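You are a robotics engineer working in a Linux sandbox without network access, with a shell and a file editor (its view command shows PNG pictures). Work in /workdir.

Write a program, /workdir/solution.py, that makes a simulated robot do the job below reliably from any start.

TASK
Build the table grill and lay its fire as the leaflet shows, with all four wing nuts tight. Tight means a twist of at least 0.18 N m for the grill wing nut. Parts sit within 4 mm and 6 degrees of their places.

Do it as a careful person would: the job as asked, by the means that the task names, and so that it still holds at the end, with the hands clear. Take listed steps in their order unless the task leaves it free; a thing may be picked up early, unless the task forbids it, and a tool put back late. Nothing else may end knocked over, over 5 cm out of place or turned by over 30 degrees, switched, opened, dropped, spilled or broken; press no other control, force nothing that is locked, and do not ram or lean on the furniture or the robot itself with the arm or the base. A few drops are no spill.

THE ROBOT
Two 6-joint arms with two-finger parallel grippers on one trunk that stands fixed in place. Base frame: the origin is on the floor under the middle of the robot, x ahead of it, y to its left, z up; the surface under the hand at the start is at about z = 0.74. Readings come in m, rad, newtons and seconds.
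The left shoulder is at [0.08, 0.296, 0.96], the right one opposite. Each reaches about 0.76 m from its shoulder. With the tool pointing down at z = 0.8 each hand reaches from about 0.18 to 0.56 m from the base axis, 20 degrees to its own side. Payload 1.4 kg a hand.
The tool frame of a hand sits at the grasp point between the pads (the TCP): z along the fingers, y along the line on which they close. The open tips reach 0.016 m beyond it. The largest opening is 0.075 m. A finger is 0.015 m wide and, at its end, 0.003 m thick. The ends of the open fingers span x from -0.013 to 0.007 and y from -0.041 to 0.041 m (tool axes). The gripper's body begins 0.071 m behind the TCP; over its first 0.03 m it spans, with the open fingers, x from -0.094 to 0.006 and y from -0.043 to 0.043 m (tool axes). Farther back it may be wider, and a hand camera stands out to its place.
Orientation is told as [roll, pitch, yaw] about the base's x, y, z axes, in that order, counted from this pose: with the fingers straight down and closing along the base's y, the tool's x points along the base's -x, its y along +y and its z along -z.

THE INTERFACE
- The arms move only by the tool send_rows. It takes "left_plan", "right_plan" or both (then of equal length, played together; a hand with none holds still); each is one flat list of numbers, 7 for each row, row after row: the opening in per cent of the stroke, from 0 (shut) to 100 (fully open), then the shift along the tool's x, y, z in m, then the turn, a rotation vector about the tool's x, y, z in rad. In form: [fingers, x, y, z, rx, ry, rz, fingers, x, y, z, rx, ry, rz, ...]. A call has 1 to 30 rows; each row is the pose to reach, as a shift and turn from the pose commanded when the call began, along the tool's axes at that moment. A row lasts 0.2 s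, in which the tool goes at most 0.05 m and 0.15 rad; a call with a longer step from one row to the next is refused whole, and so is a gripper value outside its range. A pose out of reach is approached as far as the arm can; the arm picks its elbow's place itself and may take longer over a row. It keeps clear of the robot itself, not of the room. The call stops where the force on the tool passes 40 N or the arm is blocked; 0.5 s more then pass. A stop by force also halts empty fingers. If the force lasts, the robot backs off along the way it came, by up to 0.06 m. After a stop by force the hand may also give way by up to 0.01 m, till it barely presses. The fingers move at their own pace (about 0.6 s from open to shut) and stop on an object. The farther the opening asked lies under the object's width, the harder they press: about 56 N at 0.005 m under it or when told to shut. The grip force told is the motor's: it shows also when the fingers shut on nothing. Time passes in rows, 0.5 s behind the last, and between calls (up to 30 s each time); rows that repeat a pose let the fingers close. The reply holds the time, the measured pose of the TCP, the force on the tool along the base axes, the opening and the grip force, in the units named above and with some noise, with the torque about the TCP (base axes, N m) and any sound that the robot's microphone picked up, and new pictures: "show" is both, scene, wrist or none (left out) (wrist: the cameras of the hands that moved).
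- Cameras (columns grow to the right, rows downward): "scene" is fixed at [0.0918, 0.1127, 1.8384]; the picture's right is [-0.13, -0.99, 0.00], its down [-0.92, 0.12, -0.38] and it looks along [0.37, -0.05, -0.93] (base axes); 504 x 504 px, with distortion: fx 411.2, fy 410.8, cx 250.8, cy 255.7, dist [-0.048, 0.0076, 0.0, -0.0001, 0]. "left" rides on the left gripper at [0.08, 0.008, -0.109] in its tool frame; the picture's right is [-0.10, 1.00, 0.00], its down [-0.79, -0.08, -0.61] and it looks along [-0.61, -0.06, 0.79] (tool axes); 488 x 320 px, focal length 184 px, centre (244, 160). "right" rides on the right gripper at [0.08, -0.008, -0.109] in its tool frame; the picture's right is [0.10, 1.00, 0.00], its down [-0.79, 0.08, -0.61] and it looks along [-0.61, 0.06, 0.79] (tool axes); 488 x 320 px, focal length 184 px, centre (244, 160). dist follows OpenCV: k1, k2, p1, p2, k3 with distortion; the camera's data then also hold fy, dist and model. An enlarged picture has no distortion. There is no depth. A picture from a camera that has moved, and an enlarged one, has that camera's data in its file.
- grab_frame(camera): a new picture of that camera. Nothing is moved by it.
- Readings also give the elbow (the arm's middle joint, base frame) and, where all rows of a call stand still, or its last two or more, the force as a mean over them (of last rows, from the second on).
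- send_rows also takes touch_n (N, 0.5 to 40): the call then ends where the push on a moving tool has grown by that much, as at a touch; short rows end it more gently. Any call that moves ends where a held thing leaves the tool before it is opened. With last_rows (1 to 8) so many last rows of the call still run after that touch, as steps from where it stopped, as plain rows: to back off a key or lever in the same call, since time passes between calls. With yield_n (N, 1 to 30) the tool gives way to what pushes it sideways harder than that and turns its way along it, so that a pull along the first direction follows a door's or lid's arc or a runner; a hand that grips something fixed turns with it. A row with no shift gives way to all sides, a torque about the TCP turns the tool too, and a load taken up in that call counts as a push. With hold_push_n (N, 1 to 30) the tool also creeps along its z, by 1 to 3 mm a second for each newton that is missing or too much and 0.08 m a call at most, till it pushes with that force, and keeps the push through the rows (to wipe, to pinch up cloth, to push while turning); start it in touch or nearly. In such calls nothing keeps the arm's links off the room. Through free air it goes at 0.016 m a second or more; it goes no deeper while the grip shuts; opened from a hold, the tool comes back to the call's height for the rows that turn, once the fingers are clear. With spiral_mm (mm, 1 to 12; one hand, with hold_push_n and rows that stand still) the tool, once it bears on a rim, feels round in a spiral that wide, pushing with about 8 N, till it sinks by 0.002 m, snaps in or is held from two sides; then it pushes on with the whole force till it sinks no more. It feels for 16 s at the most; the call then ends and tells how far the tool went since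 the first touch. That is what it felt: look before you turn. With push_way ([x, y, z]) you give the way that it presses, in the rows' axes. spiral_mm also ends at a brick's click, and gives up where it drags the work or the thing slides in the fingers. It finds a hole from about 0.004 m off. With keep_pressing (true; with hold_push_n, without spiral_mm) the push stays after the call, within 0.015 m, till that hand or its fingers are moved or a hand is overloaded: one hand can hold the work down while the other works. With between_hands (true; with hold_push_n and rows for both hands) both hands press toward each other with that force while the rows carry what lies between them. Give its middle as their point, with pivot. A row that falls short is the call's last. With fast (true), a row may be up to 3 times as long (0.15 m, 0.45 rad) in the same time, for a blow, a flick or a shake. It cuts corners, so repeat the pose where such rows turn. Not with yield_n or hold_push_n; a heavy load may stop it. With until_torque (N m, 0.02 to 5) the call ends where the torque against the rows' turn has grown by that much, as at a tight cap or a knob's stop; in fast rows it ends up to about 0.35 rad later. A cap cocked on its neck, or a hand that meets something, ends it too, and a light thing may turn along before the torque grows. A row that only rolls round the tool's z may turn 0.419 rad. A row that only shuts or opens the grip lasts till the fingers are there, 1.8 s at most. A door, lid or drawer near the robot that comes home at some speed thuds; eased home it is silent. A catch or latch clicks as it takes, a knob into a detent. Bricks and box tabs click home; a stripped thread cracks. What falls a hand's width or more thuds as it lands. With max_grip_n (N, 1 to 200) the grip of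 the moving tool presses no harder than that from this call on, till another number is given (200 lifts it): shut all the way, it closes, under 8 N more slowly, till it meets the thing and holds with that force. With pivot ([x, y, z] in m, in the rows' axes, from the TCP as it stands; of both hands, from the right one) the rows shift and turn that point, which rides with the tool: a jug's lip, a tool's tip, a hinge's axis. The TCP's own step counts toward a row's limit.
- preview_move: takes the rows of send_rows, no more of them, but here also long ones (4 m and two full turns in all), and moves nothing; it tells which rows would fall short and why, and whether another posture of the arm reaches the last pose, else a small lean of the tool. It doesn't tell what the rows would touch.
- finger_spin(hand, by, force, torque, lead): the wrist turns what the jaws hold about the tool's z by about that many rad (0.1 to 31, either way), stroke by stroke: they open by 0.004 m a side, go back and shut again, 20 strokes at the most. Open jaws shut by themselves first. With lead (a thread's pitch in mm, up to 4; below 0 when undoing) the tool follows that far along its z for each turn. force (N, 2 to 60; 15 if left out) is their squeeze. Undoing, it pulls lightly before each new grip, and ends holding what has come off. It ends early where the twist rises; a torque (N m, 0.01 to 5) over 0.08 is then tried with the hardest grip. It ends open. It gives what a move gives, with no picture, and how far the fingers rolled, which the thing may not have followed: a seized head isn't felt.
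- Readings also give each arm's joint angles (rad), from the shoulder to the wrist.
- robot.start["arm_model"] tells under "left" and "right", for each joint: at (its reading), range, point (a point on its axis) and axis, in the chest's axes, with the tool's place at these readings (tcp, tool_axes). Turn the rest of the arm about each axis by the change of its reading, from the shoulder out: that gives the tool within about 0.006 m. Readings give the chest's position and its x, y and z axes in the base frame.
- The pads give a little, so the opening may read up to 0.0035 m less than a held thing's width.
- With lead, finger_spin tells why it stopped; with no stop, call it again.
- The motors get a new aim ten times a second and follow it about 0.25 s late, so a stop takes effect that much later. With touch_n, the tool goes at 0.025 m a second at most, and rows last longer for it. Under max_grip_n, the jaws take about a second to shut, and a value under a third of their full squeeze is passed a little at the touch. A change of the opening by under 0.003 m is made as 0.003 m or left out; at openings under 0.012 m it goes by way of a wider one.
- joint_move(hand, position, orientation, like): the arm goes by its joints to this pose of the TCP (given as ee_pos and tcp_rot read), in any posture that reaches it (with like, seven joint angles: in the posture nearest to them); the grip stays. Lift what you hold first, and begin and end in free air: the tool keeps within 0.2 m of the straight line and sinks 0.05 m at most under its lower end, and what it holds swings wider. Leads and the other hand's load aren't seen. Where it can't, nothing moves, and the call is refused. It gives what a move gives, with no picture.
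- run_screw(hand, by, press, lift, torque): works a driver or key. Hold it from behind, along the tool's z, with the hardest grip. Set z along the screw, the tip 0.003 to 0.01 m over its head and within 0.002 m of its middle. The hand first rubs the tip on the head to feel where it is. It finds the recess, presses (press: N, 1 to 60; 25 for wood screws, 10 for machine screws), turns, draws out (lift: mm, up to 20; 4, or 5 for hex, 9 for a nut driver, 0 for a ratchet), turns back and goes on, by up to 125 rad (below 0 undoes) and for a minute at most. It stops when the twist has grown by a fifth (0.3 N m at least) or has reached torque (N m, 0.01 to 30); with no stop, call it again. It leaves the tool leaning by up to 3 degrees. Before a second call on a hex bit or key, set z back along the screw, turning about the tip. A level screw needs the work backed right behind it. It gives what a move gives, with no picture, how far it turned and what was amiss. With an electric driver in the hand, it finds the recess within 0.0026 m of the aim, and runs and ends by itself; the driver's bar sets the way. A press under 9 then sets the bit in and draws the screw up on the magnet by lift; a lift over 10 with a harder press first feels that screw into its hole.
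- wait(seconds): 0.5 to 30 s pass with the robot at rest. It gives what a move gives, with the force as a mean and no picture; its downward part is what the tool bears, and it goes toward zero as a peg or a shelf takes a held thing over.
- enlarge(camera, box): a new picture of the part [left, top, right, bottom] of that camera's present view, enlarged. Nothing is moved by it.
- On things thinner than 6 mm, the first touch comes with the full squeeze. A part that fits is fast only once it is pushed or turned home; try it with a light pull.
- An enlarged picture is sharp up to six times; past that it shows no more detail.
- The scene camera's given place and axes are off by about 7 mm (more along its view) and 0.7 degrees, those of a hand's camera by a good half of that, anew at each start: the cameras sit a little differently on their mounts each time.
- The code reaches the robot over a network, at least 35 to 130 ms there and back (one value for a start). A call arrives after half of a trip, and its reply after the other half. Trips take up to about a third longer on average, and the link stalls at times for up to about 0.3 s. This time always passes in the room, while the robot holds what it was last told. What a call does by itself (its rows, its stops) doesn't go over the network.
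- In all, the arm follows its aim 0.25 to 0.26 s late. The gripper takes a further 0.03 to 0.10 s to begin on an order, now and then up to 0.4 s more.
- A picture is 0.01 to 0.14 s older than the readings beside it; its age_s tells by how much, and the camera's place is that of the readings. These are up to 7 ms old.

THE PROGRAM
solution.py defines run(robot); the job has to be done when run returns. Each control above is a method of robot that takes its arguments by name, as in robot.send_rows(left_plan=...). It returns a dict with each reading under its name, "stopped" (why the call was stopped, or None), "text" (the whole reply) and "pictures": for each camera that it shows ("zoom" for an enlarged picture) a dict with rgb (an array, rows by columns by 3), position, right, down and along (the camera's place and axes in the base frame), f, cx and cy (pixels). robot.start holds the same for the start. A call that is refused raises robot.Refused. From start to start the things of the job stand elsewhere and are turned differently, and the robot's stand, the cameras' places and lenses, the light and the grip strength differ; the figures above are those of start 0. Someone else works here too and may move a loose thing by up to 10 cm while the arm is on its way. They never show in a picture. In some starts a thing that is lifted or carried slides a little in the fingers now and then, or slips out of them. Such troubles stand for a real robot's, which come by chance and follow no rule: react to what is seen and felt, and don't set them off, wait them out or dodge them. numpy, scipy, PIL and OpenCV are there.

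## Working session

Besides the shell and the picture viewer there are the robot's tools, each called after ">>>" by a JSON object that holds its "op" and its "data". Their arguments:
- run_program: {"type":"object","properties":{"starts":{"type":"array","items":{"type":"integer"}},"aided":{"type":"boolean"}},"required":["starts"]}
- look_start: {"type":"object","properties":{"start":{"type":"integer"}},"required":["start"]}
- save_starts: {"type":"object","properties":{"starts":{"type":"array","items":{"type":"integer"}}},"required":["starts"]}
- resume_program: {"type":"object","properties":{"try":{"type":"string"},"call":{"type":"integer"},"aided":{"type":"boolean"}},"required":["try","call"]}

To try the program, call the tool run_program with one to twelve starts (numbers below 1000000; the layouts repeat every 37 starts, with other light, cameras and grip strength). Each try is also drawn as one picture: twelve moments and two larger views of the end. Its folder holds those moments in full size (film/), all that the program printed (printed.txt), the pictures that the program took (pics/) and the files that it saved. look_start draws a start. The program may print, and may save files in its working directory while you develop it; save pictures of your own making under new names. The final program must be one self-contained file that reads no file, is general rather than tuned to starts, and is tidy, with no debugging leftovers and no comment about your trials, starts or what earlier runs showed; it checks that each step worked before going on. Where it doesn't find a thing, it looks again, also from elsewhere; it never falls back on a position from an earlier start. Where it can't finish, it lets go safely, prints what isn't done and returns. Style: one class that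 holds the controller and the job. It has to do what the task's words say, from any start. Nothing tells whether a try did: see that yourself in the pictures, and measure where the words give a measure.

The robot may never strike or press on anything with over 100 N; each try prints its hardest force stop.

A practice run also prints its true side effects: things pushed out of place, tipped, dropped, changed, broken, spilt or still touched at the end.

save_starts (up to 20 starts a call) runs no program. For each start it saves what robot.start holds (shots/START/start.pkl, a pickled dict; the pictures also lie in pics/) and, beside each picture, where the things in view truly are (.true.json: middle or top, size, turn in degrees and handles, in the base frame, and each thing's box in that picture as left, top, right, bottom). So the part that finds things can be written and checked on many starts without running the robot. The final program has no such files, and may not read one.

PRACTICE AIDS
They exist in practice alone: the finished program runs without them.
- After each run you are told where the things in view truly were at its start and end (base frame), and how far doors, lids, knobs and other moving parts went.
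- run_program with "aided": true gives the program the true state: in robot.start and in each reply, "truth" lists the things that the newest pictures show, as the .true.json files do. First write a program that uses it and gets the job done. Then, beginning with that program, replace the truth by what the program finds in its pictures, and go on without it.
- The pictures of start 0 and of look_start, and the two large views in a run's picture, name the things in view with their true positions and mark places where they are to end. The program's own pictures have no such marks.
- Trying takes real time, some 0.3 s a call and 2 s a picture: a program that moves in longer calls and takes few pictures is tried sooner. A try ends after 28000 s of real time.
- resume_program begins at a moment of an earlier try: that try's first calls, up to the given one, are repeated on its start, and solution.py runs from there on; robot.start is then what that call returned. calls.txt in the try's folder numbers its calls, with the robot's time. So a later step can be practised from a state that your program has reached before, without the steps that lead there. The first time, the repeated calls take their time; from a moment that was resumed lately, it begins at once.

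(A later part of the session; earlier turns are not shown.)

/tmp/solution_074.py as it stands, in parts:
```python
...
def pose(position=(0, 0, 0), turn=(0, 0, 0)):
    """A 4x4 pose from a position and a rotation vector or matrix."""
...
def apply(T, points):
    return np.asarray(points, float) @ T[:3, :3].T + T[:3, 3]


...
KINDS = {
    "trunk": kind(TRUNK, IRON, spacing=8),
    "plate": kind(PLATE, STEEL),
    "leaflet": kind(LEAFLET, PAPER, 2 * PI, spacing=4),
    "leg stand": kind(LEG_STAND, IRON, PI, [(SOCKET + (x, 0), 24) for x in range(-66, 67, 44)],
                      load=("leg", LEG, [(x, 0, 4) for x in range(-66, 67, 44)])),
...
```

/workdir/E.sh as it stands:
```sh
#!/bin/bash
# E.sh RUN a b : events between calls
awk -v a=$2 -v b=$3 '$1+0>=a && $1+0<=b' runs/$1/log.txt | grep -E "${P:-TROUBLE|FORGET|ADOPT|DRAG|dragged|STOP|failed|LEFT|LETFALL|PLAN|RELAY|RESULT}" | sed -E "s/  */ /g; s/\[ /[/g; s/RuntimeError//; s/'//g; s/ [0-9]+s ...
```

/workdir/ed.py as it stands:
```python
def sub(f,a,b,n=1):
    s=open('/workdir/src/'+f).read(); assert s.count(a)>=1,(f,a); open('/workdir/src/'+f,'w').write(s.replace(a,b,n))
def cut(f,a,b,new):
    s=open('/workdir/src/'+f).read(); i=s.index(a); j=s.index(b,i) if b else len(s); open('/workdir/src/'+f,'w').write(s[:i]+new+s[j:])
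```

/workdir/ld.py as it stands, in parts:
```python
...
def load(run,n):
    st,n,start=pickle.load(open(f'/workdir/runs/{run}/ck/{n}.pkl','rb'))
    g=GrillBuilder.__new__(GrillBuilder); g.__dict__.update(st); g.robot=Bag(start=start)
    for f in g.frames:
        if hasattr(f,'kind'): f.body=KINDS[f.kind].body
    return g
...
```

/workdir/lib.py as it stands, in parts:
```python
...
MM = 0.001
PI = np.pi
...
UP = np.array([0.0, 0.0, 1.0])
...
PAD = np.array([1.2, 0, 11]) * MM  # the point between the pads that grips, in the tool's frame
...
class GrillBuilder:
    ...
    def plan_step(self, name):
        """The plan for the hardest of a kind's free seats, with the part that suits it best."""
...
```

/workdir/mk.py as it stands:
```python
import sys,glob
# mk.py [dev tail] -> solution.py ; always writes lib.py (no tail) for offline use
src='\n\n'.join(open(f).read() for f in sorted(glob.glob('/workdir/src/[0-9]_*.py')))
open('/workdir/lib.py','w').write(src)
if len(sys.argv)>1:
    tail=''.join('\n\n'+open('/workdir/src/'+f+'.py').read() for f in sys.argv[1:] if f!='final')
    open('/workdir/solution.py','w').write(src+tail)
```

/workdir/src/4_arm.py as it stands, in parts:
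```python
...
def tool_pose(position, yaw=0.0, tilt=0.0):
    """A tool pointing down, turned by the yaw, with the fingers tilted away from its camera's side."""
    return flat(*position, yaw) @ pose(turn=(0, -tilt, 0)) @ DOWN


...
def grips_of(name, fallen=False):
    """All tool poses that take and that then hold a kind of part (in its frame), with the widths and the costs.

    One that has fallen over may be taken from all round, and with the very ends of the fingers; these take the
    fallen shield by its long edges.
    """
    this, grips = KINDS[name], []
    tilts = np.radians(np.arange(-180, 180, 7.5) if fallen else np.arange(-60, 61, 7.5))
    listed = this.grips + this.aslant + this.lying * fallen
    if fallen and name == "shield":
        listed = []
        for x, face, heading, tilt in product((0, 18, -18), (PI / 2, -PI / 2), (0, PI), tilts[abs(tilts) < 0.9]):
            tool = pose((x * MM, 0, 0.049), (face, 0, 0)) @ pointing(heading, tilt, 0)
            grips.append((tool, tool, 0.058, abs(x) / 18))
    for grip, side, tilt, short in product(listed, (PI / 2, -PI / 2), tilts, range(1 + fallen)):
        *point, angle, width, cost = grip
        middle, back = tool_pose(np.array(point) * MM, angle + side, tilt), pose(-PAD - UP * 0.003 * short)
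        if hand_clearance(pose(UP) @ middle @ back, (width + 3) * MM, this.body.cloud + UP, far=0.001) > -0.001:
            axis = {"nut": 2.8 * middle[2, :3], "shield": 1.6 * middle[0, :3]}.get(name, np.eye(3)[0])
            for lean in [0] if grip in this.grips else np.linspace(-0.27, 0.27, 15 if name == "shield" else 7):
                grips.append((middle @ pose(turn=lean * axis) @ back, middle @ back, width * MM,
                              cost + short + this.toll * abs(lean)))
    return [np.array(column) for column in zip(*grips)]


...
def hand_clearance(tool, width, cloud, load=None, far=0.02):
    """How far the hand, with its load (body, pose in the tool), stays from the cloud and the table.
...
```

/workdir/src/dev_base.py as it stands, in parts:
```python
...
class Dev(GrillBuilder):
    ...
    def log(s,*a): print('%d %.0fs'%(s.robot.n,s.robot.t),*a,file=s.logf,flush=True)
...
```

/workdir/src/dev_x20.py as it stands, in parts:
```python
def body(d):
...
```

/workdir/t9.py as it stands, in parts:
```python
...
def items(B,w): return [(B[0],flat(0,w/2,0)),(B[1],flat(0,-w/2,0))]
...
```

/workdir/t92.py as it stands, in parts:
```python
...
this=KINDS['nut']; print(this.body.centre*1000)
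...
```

```bash
cd /workdir && grep -n "def hand_clearance" -A22 src/4_arm.py | cut -d- -f2- ; sed -n 21,46p src/4_arm.py; python3 - <<'E'
import sys; sys.path.insert(0,'/tmp')
import solution_074 as o, lib, numpy as np
for n in o.ORDER: print(n,len(o.grips_of(n)[0]),len((lib.grips_of(n) or [[]])[0]))
g=o.grips_of('grate'); print(sorted({(round(o.apply(t,o.PAD)[0]*1000),round(o.apply(t,o.PAD)[1]*1000),round(np.degrees(np.arcsin(-t[2,0])))) for t in g[0]}))
for m in (o,lib):
    for x in (0,53): print([round(1000*m.hand_clearance(m.pose(m.UP)@m.tool_pose(np.array([x and (52.15 if m is o else 54),18,12.3])*m.MM,m.PI/2,t)@m.pose(-m.PAD),.04,m.KINDS['grate'].body.cloud+m.UP,far=.001),2) for t in(-.26,-.13,0,.13,.26,.4)])
E
```

```text
201:def hand_clearance(tool, width, cloud, load=None, far=0.02):
    """How far the hand, with its load (body, pose in the tool), stays from the cloud and the table.

    The robot keeps its fingers off its own trunk as if they were wide open.
    """
    cloud = cloud[norm(cloud - tool[:3, 3]) < 0.25]
    points = apply(inv(tool), cloud)
    trunk = (cloud[:, 0] < 0.167) & (cloud[:, 2] > 0.775)
    folded = np.c_[points[:, 0], abs(points[:, 1]) - np.where(trunk, STROKE, width) / 2, points[:, 2]]
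    corners = [*(np.vstack(FINGERS[i].solids) + (0, side * width / 2, 0) for i, side in enumerate((1, -1))),
               *PALM.solids]
    tips = apply(tool, np.vstack([FINGER_ENDS + place[:3, 3] for place in finger_places(STROKE)]))
    room = min(clearance(FINGERS[0], folded, far), clearance(PALM, points, far + 0.004) - 0.004,
               clearance(KINDS["trunk"].body, tips, far) if trunk.any() else far)
    if load:
        room = min(room, clearance(load[0], apply(inv(load[1]), points), far))
        corners.append(apply(load[1], load[0].box))
    return min(room, apply(tool, np.vstack(corners))[:, 2].min() - TABLE)

# Sections of a finger: z, back and front x, inner and outer distance from the pad's face.
SECTIONS = [[(x, y, z) for x in (back, 7) for y in (inner, outer)] for z, back, inner, outer in (
    (16, -4, 0, 2.8), (-10.8, -25.7, 0, 7.7), (-45, -56.6, 3, 21), (-71, -94, 3, 28))]
FINGER = [np.vstack(SECTIONS[:2]), np.vstack(SECTIONS[1:]), block((-92, -50), (3, 21), (-71, -44))]
FINGER_ENDS, FINGER_ROOTS = [np.vstack(mirrored([np.array(section)], 1)) * MM for section in SECTIONS[:2]]
FINGERS = [shape([solid * (1, side, 1) for solid in FINGER], spacing=3) for side in (1, -1)]
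PALM = shape([block((-94, 8), 44, (-135, -71)), block((-85, -3), 40, (-210, -135)),
              block((8, 104), 24, (-135, -94))], spacing=20)
HOUSING = shape([block((-94, 8), 44, (-135, -71))], spacing=20)
LIMB = shape([block((-50, 310), 42, 50)], spacing=50)


def finger_tip(side):
    """The end of a finger, of which only the outline is looked for."""
    body = shape([np.vstack(SECTIONS[i:i + 2]) * (1, side, 1) for i in (0, 1)], spacing=1)
    height = body.points[:, 2]
    keep = (height > -0.036) & ((abs(body.tangent[:, 2]) > 0.3) | (height > 0.0155))
    for field in ("points", "tangent", "first", "second", "soft", "span"):
        setattr(body, field, getattr(body, field)[keep])
    body.soft[:] = True
    return body


FINGER_TIPS = [finger_tip(1), finger_tip(-1)]

pan 304 304
leg 136 136
bowl 1848 1848
handle 1206 1206
nut 578 578
grate 186 0
log 136 136
lighter 816 816
rack 178 178
shield 2716 2716
[(-52, -18, -52), (-52, -18, -45), (-52, -18, -37), (-52, -18, -30), (-52, -18, -22), (-52, -18, -15), (-52, -18, -7), (-52, -18, 0), (-52, -18, 8), (-52, -18, 15), (-52, -18, 23), (-52, -18, 30), (-52, -18, 38), (-52, -18, 45), (-52, -18, 53), (-52, -18, 60), (-52, 18, -52), (-52, 18, -45), (-52, 18, -37), (-52, 18, -30), (-52, 18, -22), (-52, 18, -15), (-52, 18, -7), (-52, 18, 0), (-52, 18, 8), (-52, 18, 15), (-52, 18, 23), (-52, 18, 30), (-52, 18, 38), (-52, 18, 45), (-52, 18, 53), (-52, 18, 60), (0, -18, -52), (0, -18, -45), (0, -18, -37), (0, -18, -30), (0, -18, -22), (0, -18, -15), (0, -18, -7), (0, -18, 0), (0, -18, 8), (0, -18, 15), (0, -18, 23), (0, -18, 30), (0, -18, 38), (0, -18, 45), (0, -18, 53), (0, -18, 60), (0, 18, -52), (0, 18, -45), (0, 18, -37), (0, 18, -30), (0, 18, -22), (0, 18, -15), (0, 18, -7), (0, 18, 0), (0, 18, 8), (0, 18, 15), (0, 18, 23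), (0, 18, 30), (0, 18, 38), (0, 18, 45), (0, 18, 53), (0, 18, 60), (52, -18, -52), (52, -18, -45), (52, -18, -37), (52, -18, -30), (52, -18, -22), (52, -18, -15), (52, -18, -7), (52, -18, 0), (52, -18, 8), (52, -18, 15), (52, -18, 23), (52, -18, 30), (52, -18, 38), (52, -18, 45), (52, -18, 53), (52, -18, 60), (52, 18, -52), (52, 18, -45), (52, 18, -37), (52, 18, -30), (52, 18, -22), (52, 18, -15), (52, 18, -7), (52, 18, 0), (52, 18, 8), (52, 18, 15), (52, 18, 23), (52, 18, 30), (52, 18, 38), (52, 18, 45), (52, 18, 53), (52, 18, 60)]
[1.0, 1.0, 1.0, 1.0, 1.0, np.float64(0.36)]
[1.0, 1.0, 1.0, 1.0, 1.0, np.float64(0.36)]
[np.float64(-1.0), np.float64(-1.0), np.float64(-1.0), np.float64(-1.0), np.float64(-1.0), np.float64(-1.0)]
[np.float64(-1.0), np.float64(-1.0), np.float64(-1.0), np.float64(-1.0), np.float64(-1.0), np.float64(-1.0)]
```

```bash
cd /workdir && grep -n "^def clearance" -A14 src/1_geometry.py | cut -d- -f2-; grep -n "^def shape" -A48 src/1_geometry.py | cut -d- -f2-; python3 - <<'E'
from lib import *
T=tool_pose(np.array([0,18,12.3])*MM,PI/2,0)@pose(-PAD); c=KINDS['grate'].body.cloud
d=np.array([hand_clearance(pose(UP)@T,.04,c[i:i+1]+UP,far=.001) for i in range(len(c))]); print((c[d<0]*1000).round(1)[:8],d[d<0][:8])
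E
```

```text
171:def clearance(body, points, far=0.03):
    """How far the nearest of the points (in the body's frame) lies outside the body, at most far."""
    near = points[((points > body.low - far) & (points < body.high + far)).all(1)]
    return min(far, -depth_in(body.planes, near).max()) if len(near) else far


def hidden(body, eye, points, margin=-0.00015):
    """Which points the body, grown by the margin, hides from the eye (all in its frame)."""
    rays = (points - eye).astype(np.float32)
    result = np.zeros(len(points), bool)
    with np.errstate(divide="ignore", invalid="ignore"):
        ends = np.sort([(body.low - 0.004 - eye) / rays, (body.high + 0.004 - eye) / rays], axis=0)
        near = np.flatnonzero(ends[0].max(1) < np.minimum(ends[1].min(1), 1))
        if not len(near):
            return result
124:def shape(solids, holes=(), spacing=1.5):
    """Half-spaces, points along the real edges and inner points of a union of convex solids.

    A hole is an outline and a height: its rim is drawn on a face that looks up.
    """
    faces, edges = [], []
    for corners in solids:
        hull = ConvexHull(corners * MM)
        faces.append(np.unique(hull.equations.round(7), axis=0))
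        for i, neighbours in enumerate(hull.neighbors):
            for k, j in enumerate(neighbours):
                first, second = hull.equations[i, :3], hull.equations[j, :3]
                if i < j and first @ second < 0.9999:
                    edges.append((*hull.points[np.delete(hull.simplices[i], k)], first, second))
    most = max(len(f) for f in faces)
    planes = np.array([f[np.arange(most) % len(f)] for f in faces])
    solid_edges = len(edges)
    for rim, z in holes:
        rim = np.insert(rim, 2, z, axis=1) * MM
        for a, b in zip(rim, np.roll(rim, 1, 0)):
            inward = rim.mean(0) - (a + b) / 2
            edges.append((a, b, UP, inward / norm(inward)))
    start, end, first, second = np.array(edges).transpose(1, 0, 2)
    length = norm(end - start)
    count = np.maximum(1, (length / (spacing * MM)).round()).astype(int)
    edge = np.repeat(np.arange(len(edges)), count)
    along = np.concatenate([(np.arange(n) + 0.5) / n for n in count])
    points = start[edge] + along[:, None] * (end - start)[edge]
    tangent, first, second = ((end - start) / length[:, None])[edge], first[edge], second[edge]
    # Where solids adjoin, an edge that has matter on half or all of its round is a seam.
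    side = np.cross(tangent, first)
    filled = sum(depth_in(planes, points + 0.0002 * (np.cos(a) * first + np.sin(a) * side)) > 0
                 for a in (np.arange(8) + 0.5) * PI / 4)
    soft = (first * second).sum(1) > 0.8
    alone = depth_in(planes, points + 0.0002 * (first + second)) < 0
    keep = (edge >= solid_edges) | (alone & (soft | (filled != 4)))
    corners = np.vstack(solids) * MM
    low, high = corners.min(0), corners.max(0)
    inner = np.random.default_rng(0).uniform(low, high, (3000, 3))
    inner = np.r_[inner, low + high - inner]
    inner = inner[depth_in(planes, inner) > 0]
    cloud = points[np.unique((points / 0.003).round(), axis=0, return_index=True)[1]]
    return Bag(planes=planes, points=points[keep], tangent=tangent[keep], first=first[keep], second=second[keep],
               soft=soft[keep], span=(length / count)[edge][keep], low=low, high=high, cloud=cloud,
               solids=[s * MM for s in solids], box=block(*zip(low, high)), inner=inner[:40], centre=inner.mean(0))


def clearance(body, points, far=0.03):
    """How far the nearest of the points (in the body's frame) lies outside the body, at most far."""
[[-38.5  14.2  15. ]
 [-38.5  17.1  15. ]
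 [-38.5  20.   15. ]
 [-38.5  22.9  15. ]
 [-38.5  28.   14.3]
 [ 38.5  14.2  15. ]
 [ 38.5  17.1  15. ]
 [ 38.5  20.   15. ]] [-0.001      -0.001      -0.001      -0.001      -0.00066552 -0.001
 -0.001      -0.001     ]
```

```bash
cd /workdir && sed -n 51,63p src/7_plan.py; grep -n "pose(UP)" src/[0-9]*.py | cut -c1-90; cat > e48.py <<'E'
from ed import *
sub('4_arm.py',"""    this, grips = KINDS[name], []
""","""    this, grips = KINDS[name], []
    away = np.ones(3)  # a place far from the table and the trunk
""")
sub('4_arm.py',"hand_clearance(pose(UP) @ middle @ back, (width + 3) * MM, this.body.cloud + UP, far=0.001)","hand_clearance(pose(away) @ middle @ back, (width + 3) * MM, this.body.cloud + away, far=0.001)")
E
python3 e48.py; python3 mk.py; cp /tmp/solution_074.py old074.py; python3 - <<'E'
import old074 as o, lib, numpy as np, collections
def S(m,n,f):
    g=m.grips_of(n,f); return {(*np.round(m.apply(t,m.PAD)*1000).astype(int).tolist(),round(w*1000),round(np.degrees(np.arctan2(-t[2,0],-t[2,2]))),round(t[0,1]),round(t[1,1])) for t,w in zip(g[1],g[2])}
for n in o.ORDER:
    for f in (False,True):
        a,b=S(o,n,f),S(lib,n,f); print(n,f,len(a),len(b),'gone',len(a-b),'new',len(b-a))
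        if not f and n!='grate':
            for tag,s in(('  gone',a-b),('  new',b-a)):
                d=collections.defaultdict(set)
                for k in s: d[(abs(k[0]),abs(k[1]),k[2],k[3])].add(k[4])
                if d: print(tag,{k:(min(v),max(v),len(v)) for k,v in d.items()})
E
```

```text
    @staticmethod
    def best_opening(tool, width, cloud, lift):
        """The most room that the open hand has on its way down to a pose, and the opening that gives it."""
        choices = []
        for opening in np.minimum(width + np.array([0.02, 0.013, 0.008]), STROKE):
            room = 0.006
            for height in np.linspace(0, lift, 4):
                if room > 0:
                    room = min(room, hand_clearance(above(tool, height), opening, cloud, far=0.006))
            choices.append((room, opening))
            if room > 0.0055:
                break
        return max(choices)
src/4_arm.py:141:        if hand_clearance(pose(UP) @ middle @ back, (width + 3) * MM, thi
pan False 304 304 gone 0 new 0
pan True 1254 1254 gone 0 new 0
leg False 136 136 gone 0 new 0
leg True 1152 1152 gone 0 new 0
bowl False 264 168 gone 96 new 0
  gone {(40, 48, 28, 3): (-30, 60, 13), (65, 48, 28, 3): (-30, 38, 10), (0, 48, 28, 3): (-22, -15, 2), (18, 48, 28, 3): (-22, 60, 11)}
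bowl True 1052 388 gone 664 new 0
handle False 258 258 gone 0 new 0
handle True 1334 1334 gone 0 new 0
nut False 170 166 gone 4 new 0
  gone {(15, 0, 16, 4): (-60, -52, 2)}
nut True 1218 1096 gone 122 new 0
grate False 186 186 gone 124 new 124
grate True 468 456 gone 316 new 304
log False 136 136 gone 0 new 0
log True 768 768 gone 0 new 0
lighter False 272 272 gone 0 new 0
lighter True 2310 2310 gone 0 new 0
rack False 178 178 gone 0 new 0
rack True 466 505 gone 0 new 39
shield False 336 336 gone 0 new 0
shield True 156 156 gone 0 new 0
```

```bash
cd /workdir && python3 mk.py dev_base dev_show dev_x20 && python3 - <<'E'
from ld import *
g=load('070_start116',1069); g.tried=[]
for n in('grate',): p=g.plan_step(n); print(n,p and p.cost)
import glob
for r in sorted(glob.glob('runs/070_*')+glob.glob('runs/067_*')):
    L=[l.split() for l in open(r+'/log.txt') if 'PLAN bowl' in l and 'table' not in l]
    if L:
        ck=max(int(l.split()[0]) for l in open(r+'/log.txt') if 'CHECKPOINT' in l and int(l.split()[0])<=int(L[-1][0]))
        g=load(r[5:],ck); p=g.plan_step('bowl'); print(r[14:],L[-1][7],p and round(p.cost,1),end=' | ')
E
```

```text
grate None
101 0.2 0.2 | 75 0.1 0.1 | 77 0.0 0.0 | 78 0.1 0.1 | 80 0.2 0.1 | 81 0.7 0.7 | 82 0.0 0.0 | 84 0.7 0.7 | 85 0.1 0.1 | 90 0.0 0.0 | 91 8.2 8.1 | 95 0.4 0.4 | 111 1.3 1.3 | 113 1.2 1.2 | 116 0.0 0.0 | 117 0.2 0.2 | 120 0.0 0.0 | 123 0.0 0.0 | 124 0.0 0.0 | 125 2.3 2.4 | 126 0.7 0.7 | 129 0.0 0.0 | 130 0.5 0.5 | 134 0.1 0.1 | 
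```

>>> {"op": "resume_program", "data": {"try": "070_start116", "call": 1069, "aided": true}}

```text
start 116: the program ran to its end; ended at 1548 s after 388 calls; force stops 0; side effects: none; picture: runs/076_start116/film.png
truly, at the start (base frame, m): grill foot plate middle [0.331, 0.032, 0.752], turned 91.0 degrees; ash pan middle [0.26, 0.323, 0.748], turned -91.0 degrees; grill leg middle [0.485, 0.181, 0.789], turned -90.0 degrees; grill leg middle [0.485, 0.137, 0.789], turned -90.0 degrees; grill leg middle [0.485, 0.093, 0.789], turned -90.0 degrees; grill leg middle [0.485, 0.049, 0.789], turned -90.0 degrees; fire bowl middle [0.491, 0.354, 0.762], turned 107.0 degrees; grill handle middle [0.184, 0.093, 0.747], turned 9.0 degrees; grill handle middle [0.194, -0.103, 0.747], turned -18.0 degrees; charcoal grate middle [0.604, -0.309, 0.747], turned -162.0 degrees; charcoal log middle [0.228, -0.289, 0.754], turned -149.0 degrees; charcoal log middle [0.514, -0.181, 0.754], turned -23.0 degrees; charcoal log middle [0.277, -0.427, 0.754], turned -144.0 degrees; wood-wool firelighter middle [0.342, -0.458, 0.755], turned -150.0 degrees; wood-wool firelighter middle [0.448, -0.152, 0.755], turned 179.0 degrees; cooking rack middle [0.363, -0.248, 0.759], turned -82.0 degrees
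truly, at the end (base frame, m): grill foot plate middle [0.331, 0.032, 0.752], turned 91.0 degrees; ash pan middle [0.331, 0.033, 0.754], turned 91.0 degrees; grill leg middle [0.388, -0.067, 0.791], turned -1.0 degrees; grill leg middle [0.278, -0.069, 0.791], turned 179.0 degrees; grill leg middle [0.384, 0.133, 0.791], turned -91.0 degrees; grill leg middle [0.274, 0.131, 0.791], turned 1.0 degrees; fire bowl middle [0.331, 0.032, 0.788], turned -89.0 degrees; grill handle middle [0.333, -0.067, 0.818], turned 91.0 degrees; grill handle middle [0.329, 0.132, 0.818], turned -89.0 degrees; charcoal grate middle [0.332, 0.031, 0.776], turned 91.0 degrees; charcoal log middle [0.331, -0.023, 0.788], turned -89.0 degrees; charcoal log middle [0.33, 0.031, 0.788], turned 92.0 degrees; charcoal log middle [0.331, 0.086, 0.788], turned -89.0 degrees; wood-wool firelighter middle [0.331, 0.005, 0.789], turned -67.0 degrees; wood-wool firelighter middle [0.331, 0.059, 0.789], turned -22.0 degrees; cooking rack middle [0.363, -0.248, 0.759], turned -82.0 degrees
/workdir/runs/070_start116/ck/1069.pkl
```

```bash
cd /workdir && P="TROUBLE|PLAN grate|DRAG|DRIFT|lower|RESULT|END" N=70 W=150 ./E.sh 076_start116 0 5000 | sed -E 's/(-> \[[^ ]+ [^ ]+ [^ ]+)[^]]*\]/\1]/; s/(RESULT \[[^ ]+ [^ ]+ [^ ]+)[^]]*\]/\1]/'
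```

```text
1069 PLAN grate 14 right cost 3.8 seat table pad [-54 18 12] tilt 0 L 0.00 from [607 -308]
1088 DRIFT grate right swap [0.6 -0.7 0.3] [1.6 -1.2 0.2] [0.2 -1.9 -0.8 -0.1 0. -0.3]
1089 PLAN grate 14 left cost 1.6 seat [0. 0.] pad [0. -18 12] tilt 0 L 0.00 from [335 36]
1129 lower [0. 0. 36] -> [-0. -0.5 37] F-2 E[-0.1 0.5 0. -0.3]t0
1134 lower [0. 0. 8.] -> [0. -1.2 9.3] F-3 E[-0.1 0.7 -0.7 -0.3]t0
1139 lower [-0. -0. -2.] -> [0.6 -1.1 0.4] F-0 E[-0.5 -0.2 -0.6 -0.1]t0
1141 DRIFT grate left swap [-0.8 -0.8 0.1] [-0.3 0. 0. ] [0.1 -1.4 -0.8 0.6 -0.2 -0.1]
1146 RESULT [2. 0.4 0.4] E[0.5 -0.1 -0.2 -0.2]t0
1174 lower [0. 0. -3.] -> [0.5 -0.5 1.4] F6 E[0.8 -0.7 0.3 -0.3]t0
1176 DRIFT log right swap [-0.1 0.2 0.6] [-0.2 0.3 0.5] [-0.3 0.2 -0.2 0.3 0.1 0.2]
1179 RESULT [-1.1 -0.7 1.1] E[0.6 -0.3 -0.1 -0.1]t0
1211 lower [0. 0. -3.] -> [-0.2 -0.2 1.4] F2 E[1.2 -0.4 0.4 -0.1]t0
1213 DRIFT log right keep [-0.4 0.6 0.6] [0.1 0.3 0.4] [-0. -0.3 -0.3 0.1 -0.1 -0. ]
1218 RESULT [-2. 0.1 1.3] E[1. -1.2 0.1 -0. ]t0
1244 lower [0. 0. -3.] -> [0.9 0.4 1.8] F3 E[0.4 -0. 0.8 -0.2]t1
1246 DRIFT log right swap [-0.3 0.1 0.9] [0.6 0.5 0.6] [-0.3 -0.2 0.1 0.9 -0.1 0.2]
1249 RESULT [-0.4 -1.1 0.6] E[0.3 0.4 -0.7 -0.2]t0
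1280 lower [0. 0. -3.] -> [-1.2 -0.6 3.] F3 E[0.3 -0.9 2. -0.1]t1
1285 lower [-0. -0. -2.] -> [-1.1 -0.6 2.9] F5 E[0.3 -0.9 1.9 0. ]t1
1287 DRIFT log right keep [-0.3 0.8 1.3] [-0.3 -0.1 0.9] [0. -0.3 0.3 0.1 0. 0. ]
1290 RESULT [-0.6 0.5 0.9] E[0.6 0.1 -0.3 0.2]t0
1312 lower [0. 0. -3.] -> [-0.2 1.5 0.4] F4 E[0.3 1.1 -0.6 -0.2]t0
1321 lower [0.1 -0.9 -3. ] -> [-0.5 0.1 1.1] F3 E[0.9 0.8 0.1 -0.3]t1
1323 DRIFT log right swap [-0. -0.2 0.7] [0.4 0.5 0.5] [0. -0.1 -0.3 0.4 0. 0. ]
1326 RESULT [-0.7 0.6 0.4] E[0.6 1. -0.9 0.1]t0
1354 lower [0. 0. -3.] -> [0.2 0.2 2.1] F5 E[-0.4 1.5 1.1 0. ]t0
1356 DRIFT log left keep [-0.6 -0.1 0.7] [0.3 0.1 0.5] [0. 0. 0.1 -0.1 0. 0.2]
1359 RESULT [-0.7 -1.4 1.4] E[0.4 1.2 0.2 0.3]t0
1394 lower [0. 0. -3.] -> [-0.1 2.5 1.] F3 E[0.8 0.4 0.1 -7. ]t1
1411 lower [0. -1.5 -3. ] -> [0.3 0.4 1.1] F2 E[0.2 0.3 0.3 -6.9]t1
1413 DRIFT lighter right swap [-0.2 0.1 0.9] [-0.6 0.4 0.7] [-0. -0.2 -0.1 0.1 -0.1 0. ]
1418 RESULT [-0.5 -0.5 0.7] E[0.1 0.9 -0.4 -6.9]t0
1447 lower [0. 0. -3.] -> [-0.8 0.7 1.5] F4 E[0.2 0.6 0.6 7.2]t0
1449 DRIFT lighter right keep [-0. -0.4 1. ] [-0.1 0.5 0.3] [-0.4 0. 0.3 -0.6 -0.1 0.1]
1452 RESULT [0.2 0.5 0.5] E[0.1 1.1 -0.6 -6.8]t0
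1457 END grate 14 0.0 [0.7 -1.7 0.5] E[-0.2 0.1 -0.1 -0.1]t0
1457 END log 24 0.0 [-0.6 -1.5 1.2] E[0.5 0.3 -0. -0.2]t0
1457 END log 25 54 [-0.5 -1.3 0.9] E[0.6 0.6 -0.4 0.2]t0
1457 END log 26 -54 [1. -0.1 1.7] E[-0. 0.7 0.5 0. ]t0
1457 END lighter 30 -27 [0.8 -0. 0.8] E[0.2 0.8 -0.3 -6.9]t0
1457 END lighter 31 27 [-0.4 0.2 0.8] E[0.2 1. -0.3 -6.8]t0
```

```bash
cd /workdir && python3 mk.py final && cp solution.py /tmp/solution_077.py && rm -rf /tmp/src_bak_077 && cp -r src /tmp/src_bak_077 && awk 'length>120' solution.py | wc -l && python3 -c "import solution" && diff /tmp/solution_074.py solution.py | grep '^>' | cut -c1-125
```

```text
0
>          + mirrored([block((x - 1.5, x + 1.5), (12, 28), (5, 15)) for x in (17, 37, 71)], 0, 1))
>                   grips=[(x, y, 12.3, 0, 37, abs(x) / 25) for x in (0, 54, -54) for y in (18, -18)]),
>     "log": kind(LOG, IRON, faces=6, seen=0.43, seats=[(x, 0, 34) for x in (0, 54, -54)],
>     "lighter": kind(LIGHTER, WOOL, PI / 12, spacing=1.0, seats=[(27, 0, 34), (-27, 0, 34)],
>     away = np.ones(3)  # a place far from the table and the trunk
>         if hand_clearance(pose(away) @ middle @ back, (width + 3) * MM, this.body.cloud + away, far=0.001) > -0.001:
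>         for other in [] if KINDS[part.kind].guided else self.group(self.plate):
>             if other.kind in ("grate", "log", "lighter"):  # laying fuel may shift the grate and what lies on it
>                 self.doubt(other, spread_of((0.7, 0.5, 0), (0, 0, 6)))
>         if not KINDS[parts[0].kind].guided:
>             self.measure(view, self.all("grate")[0])
```

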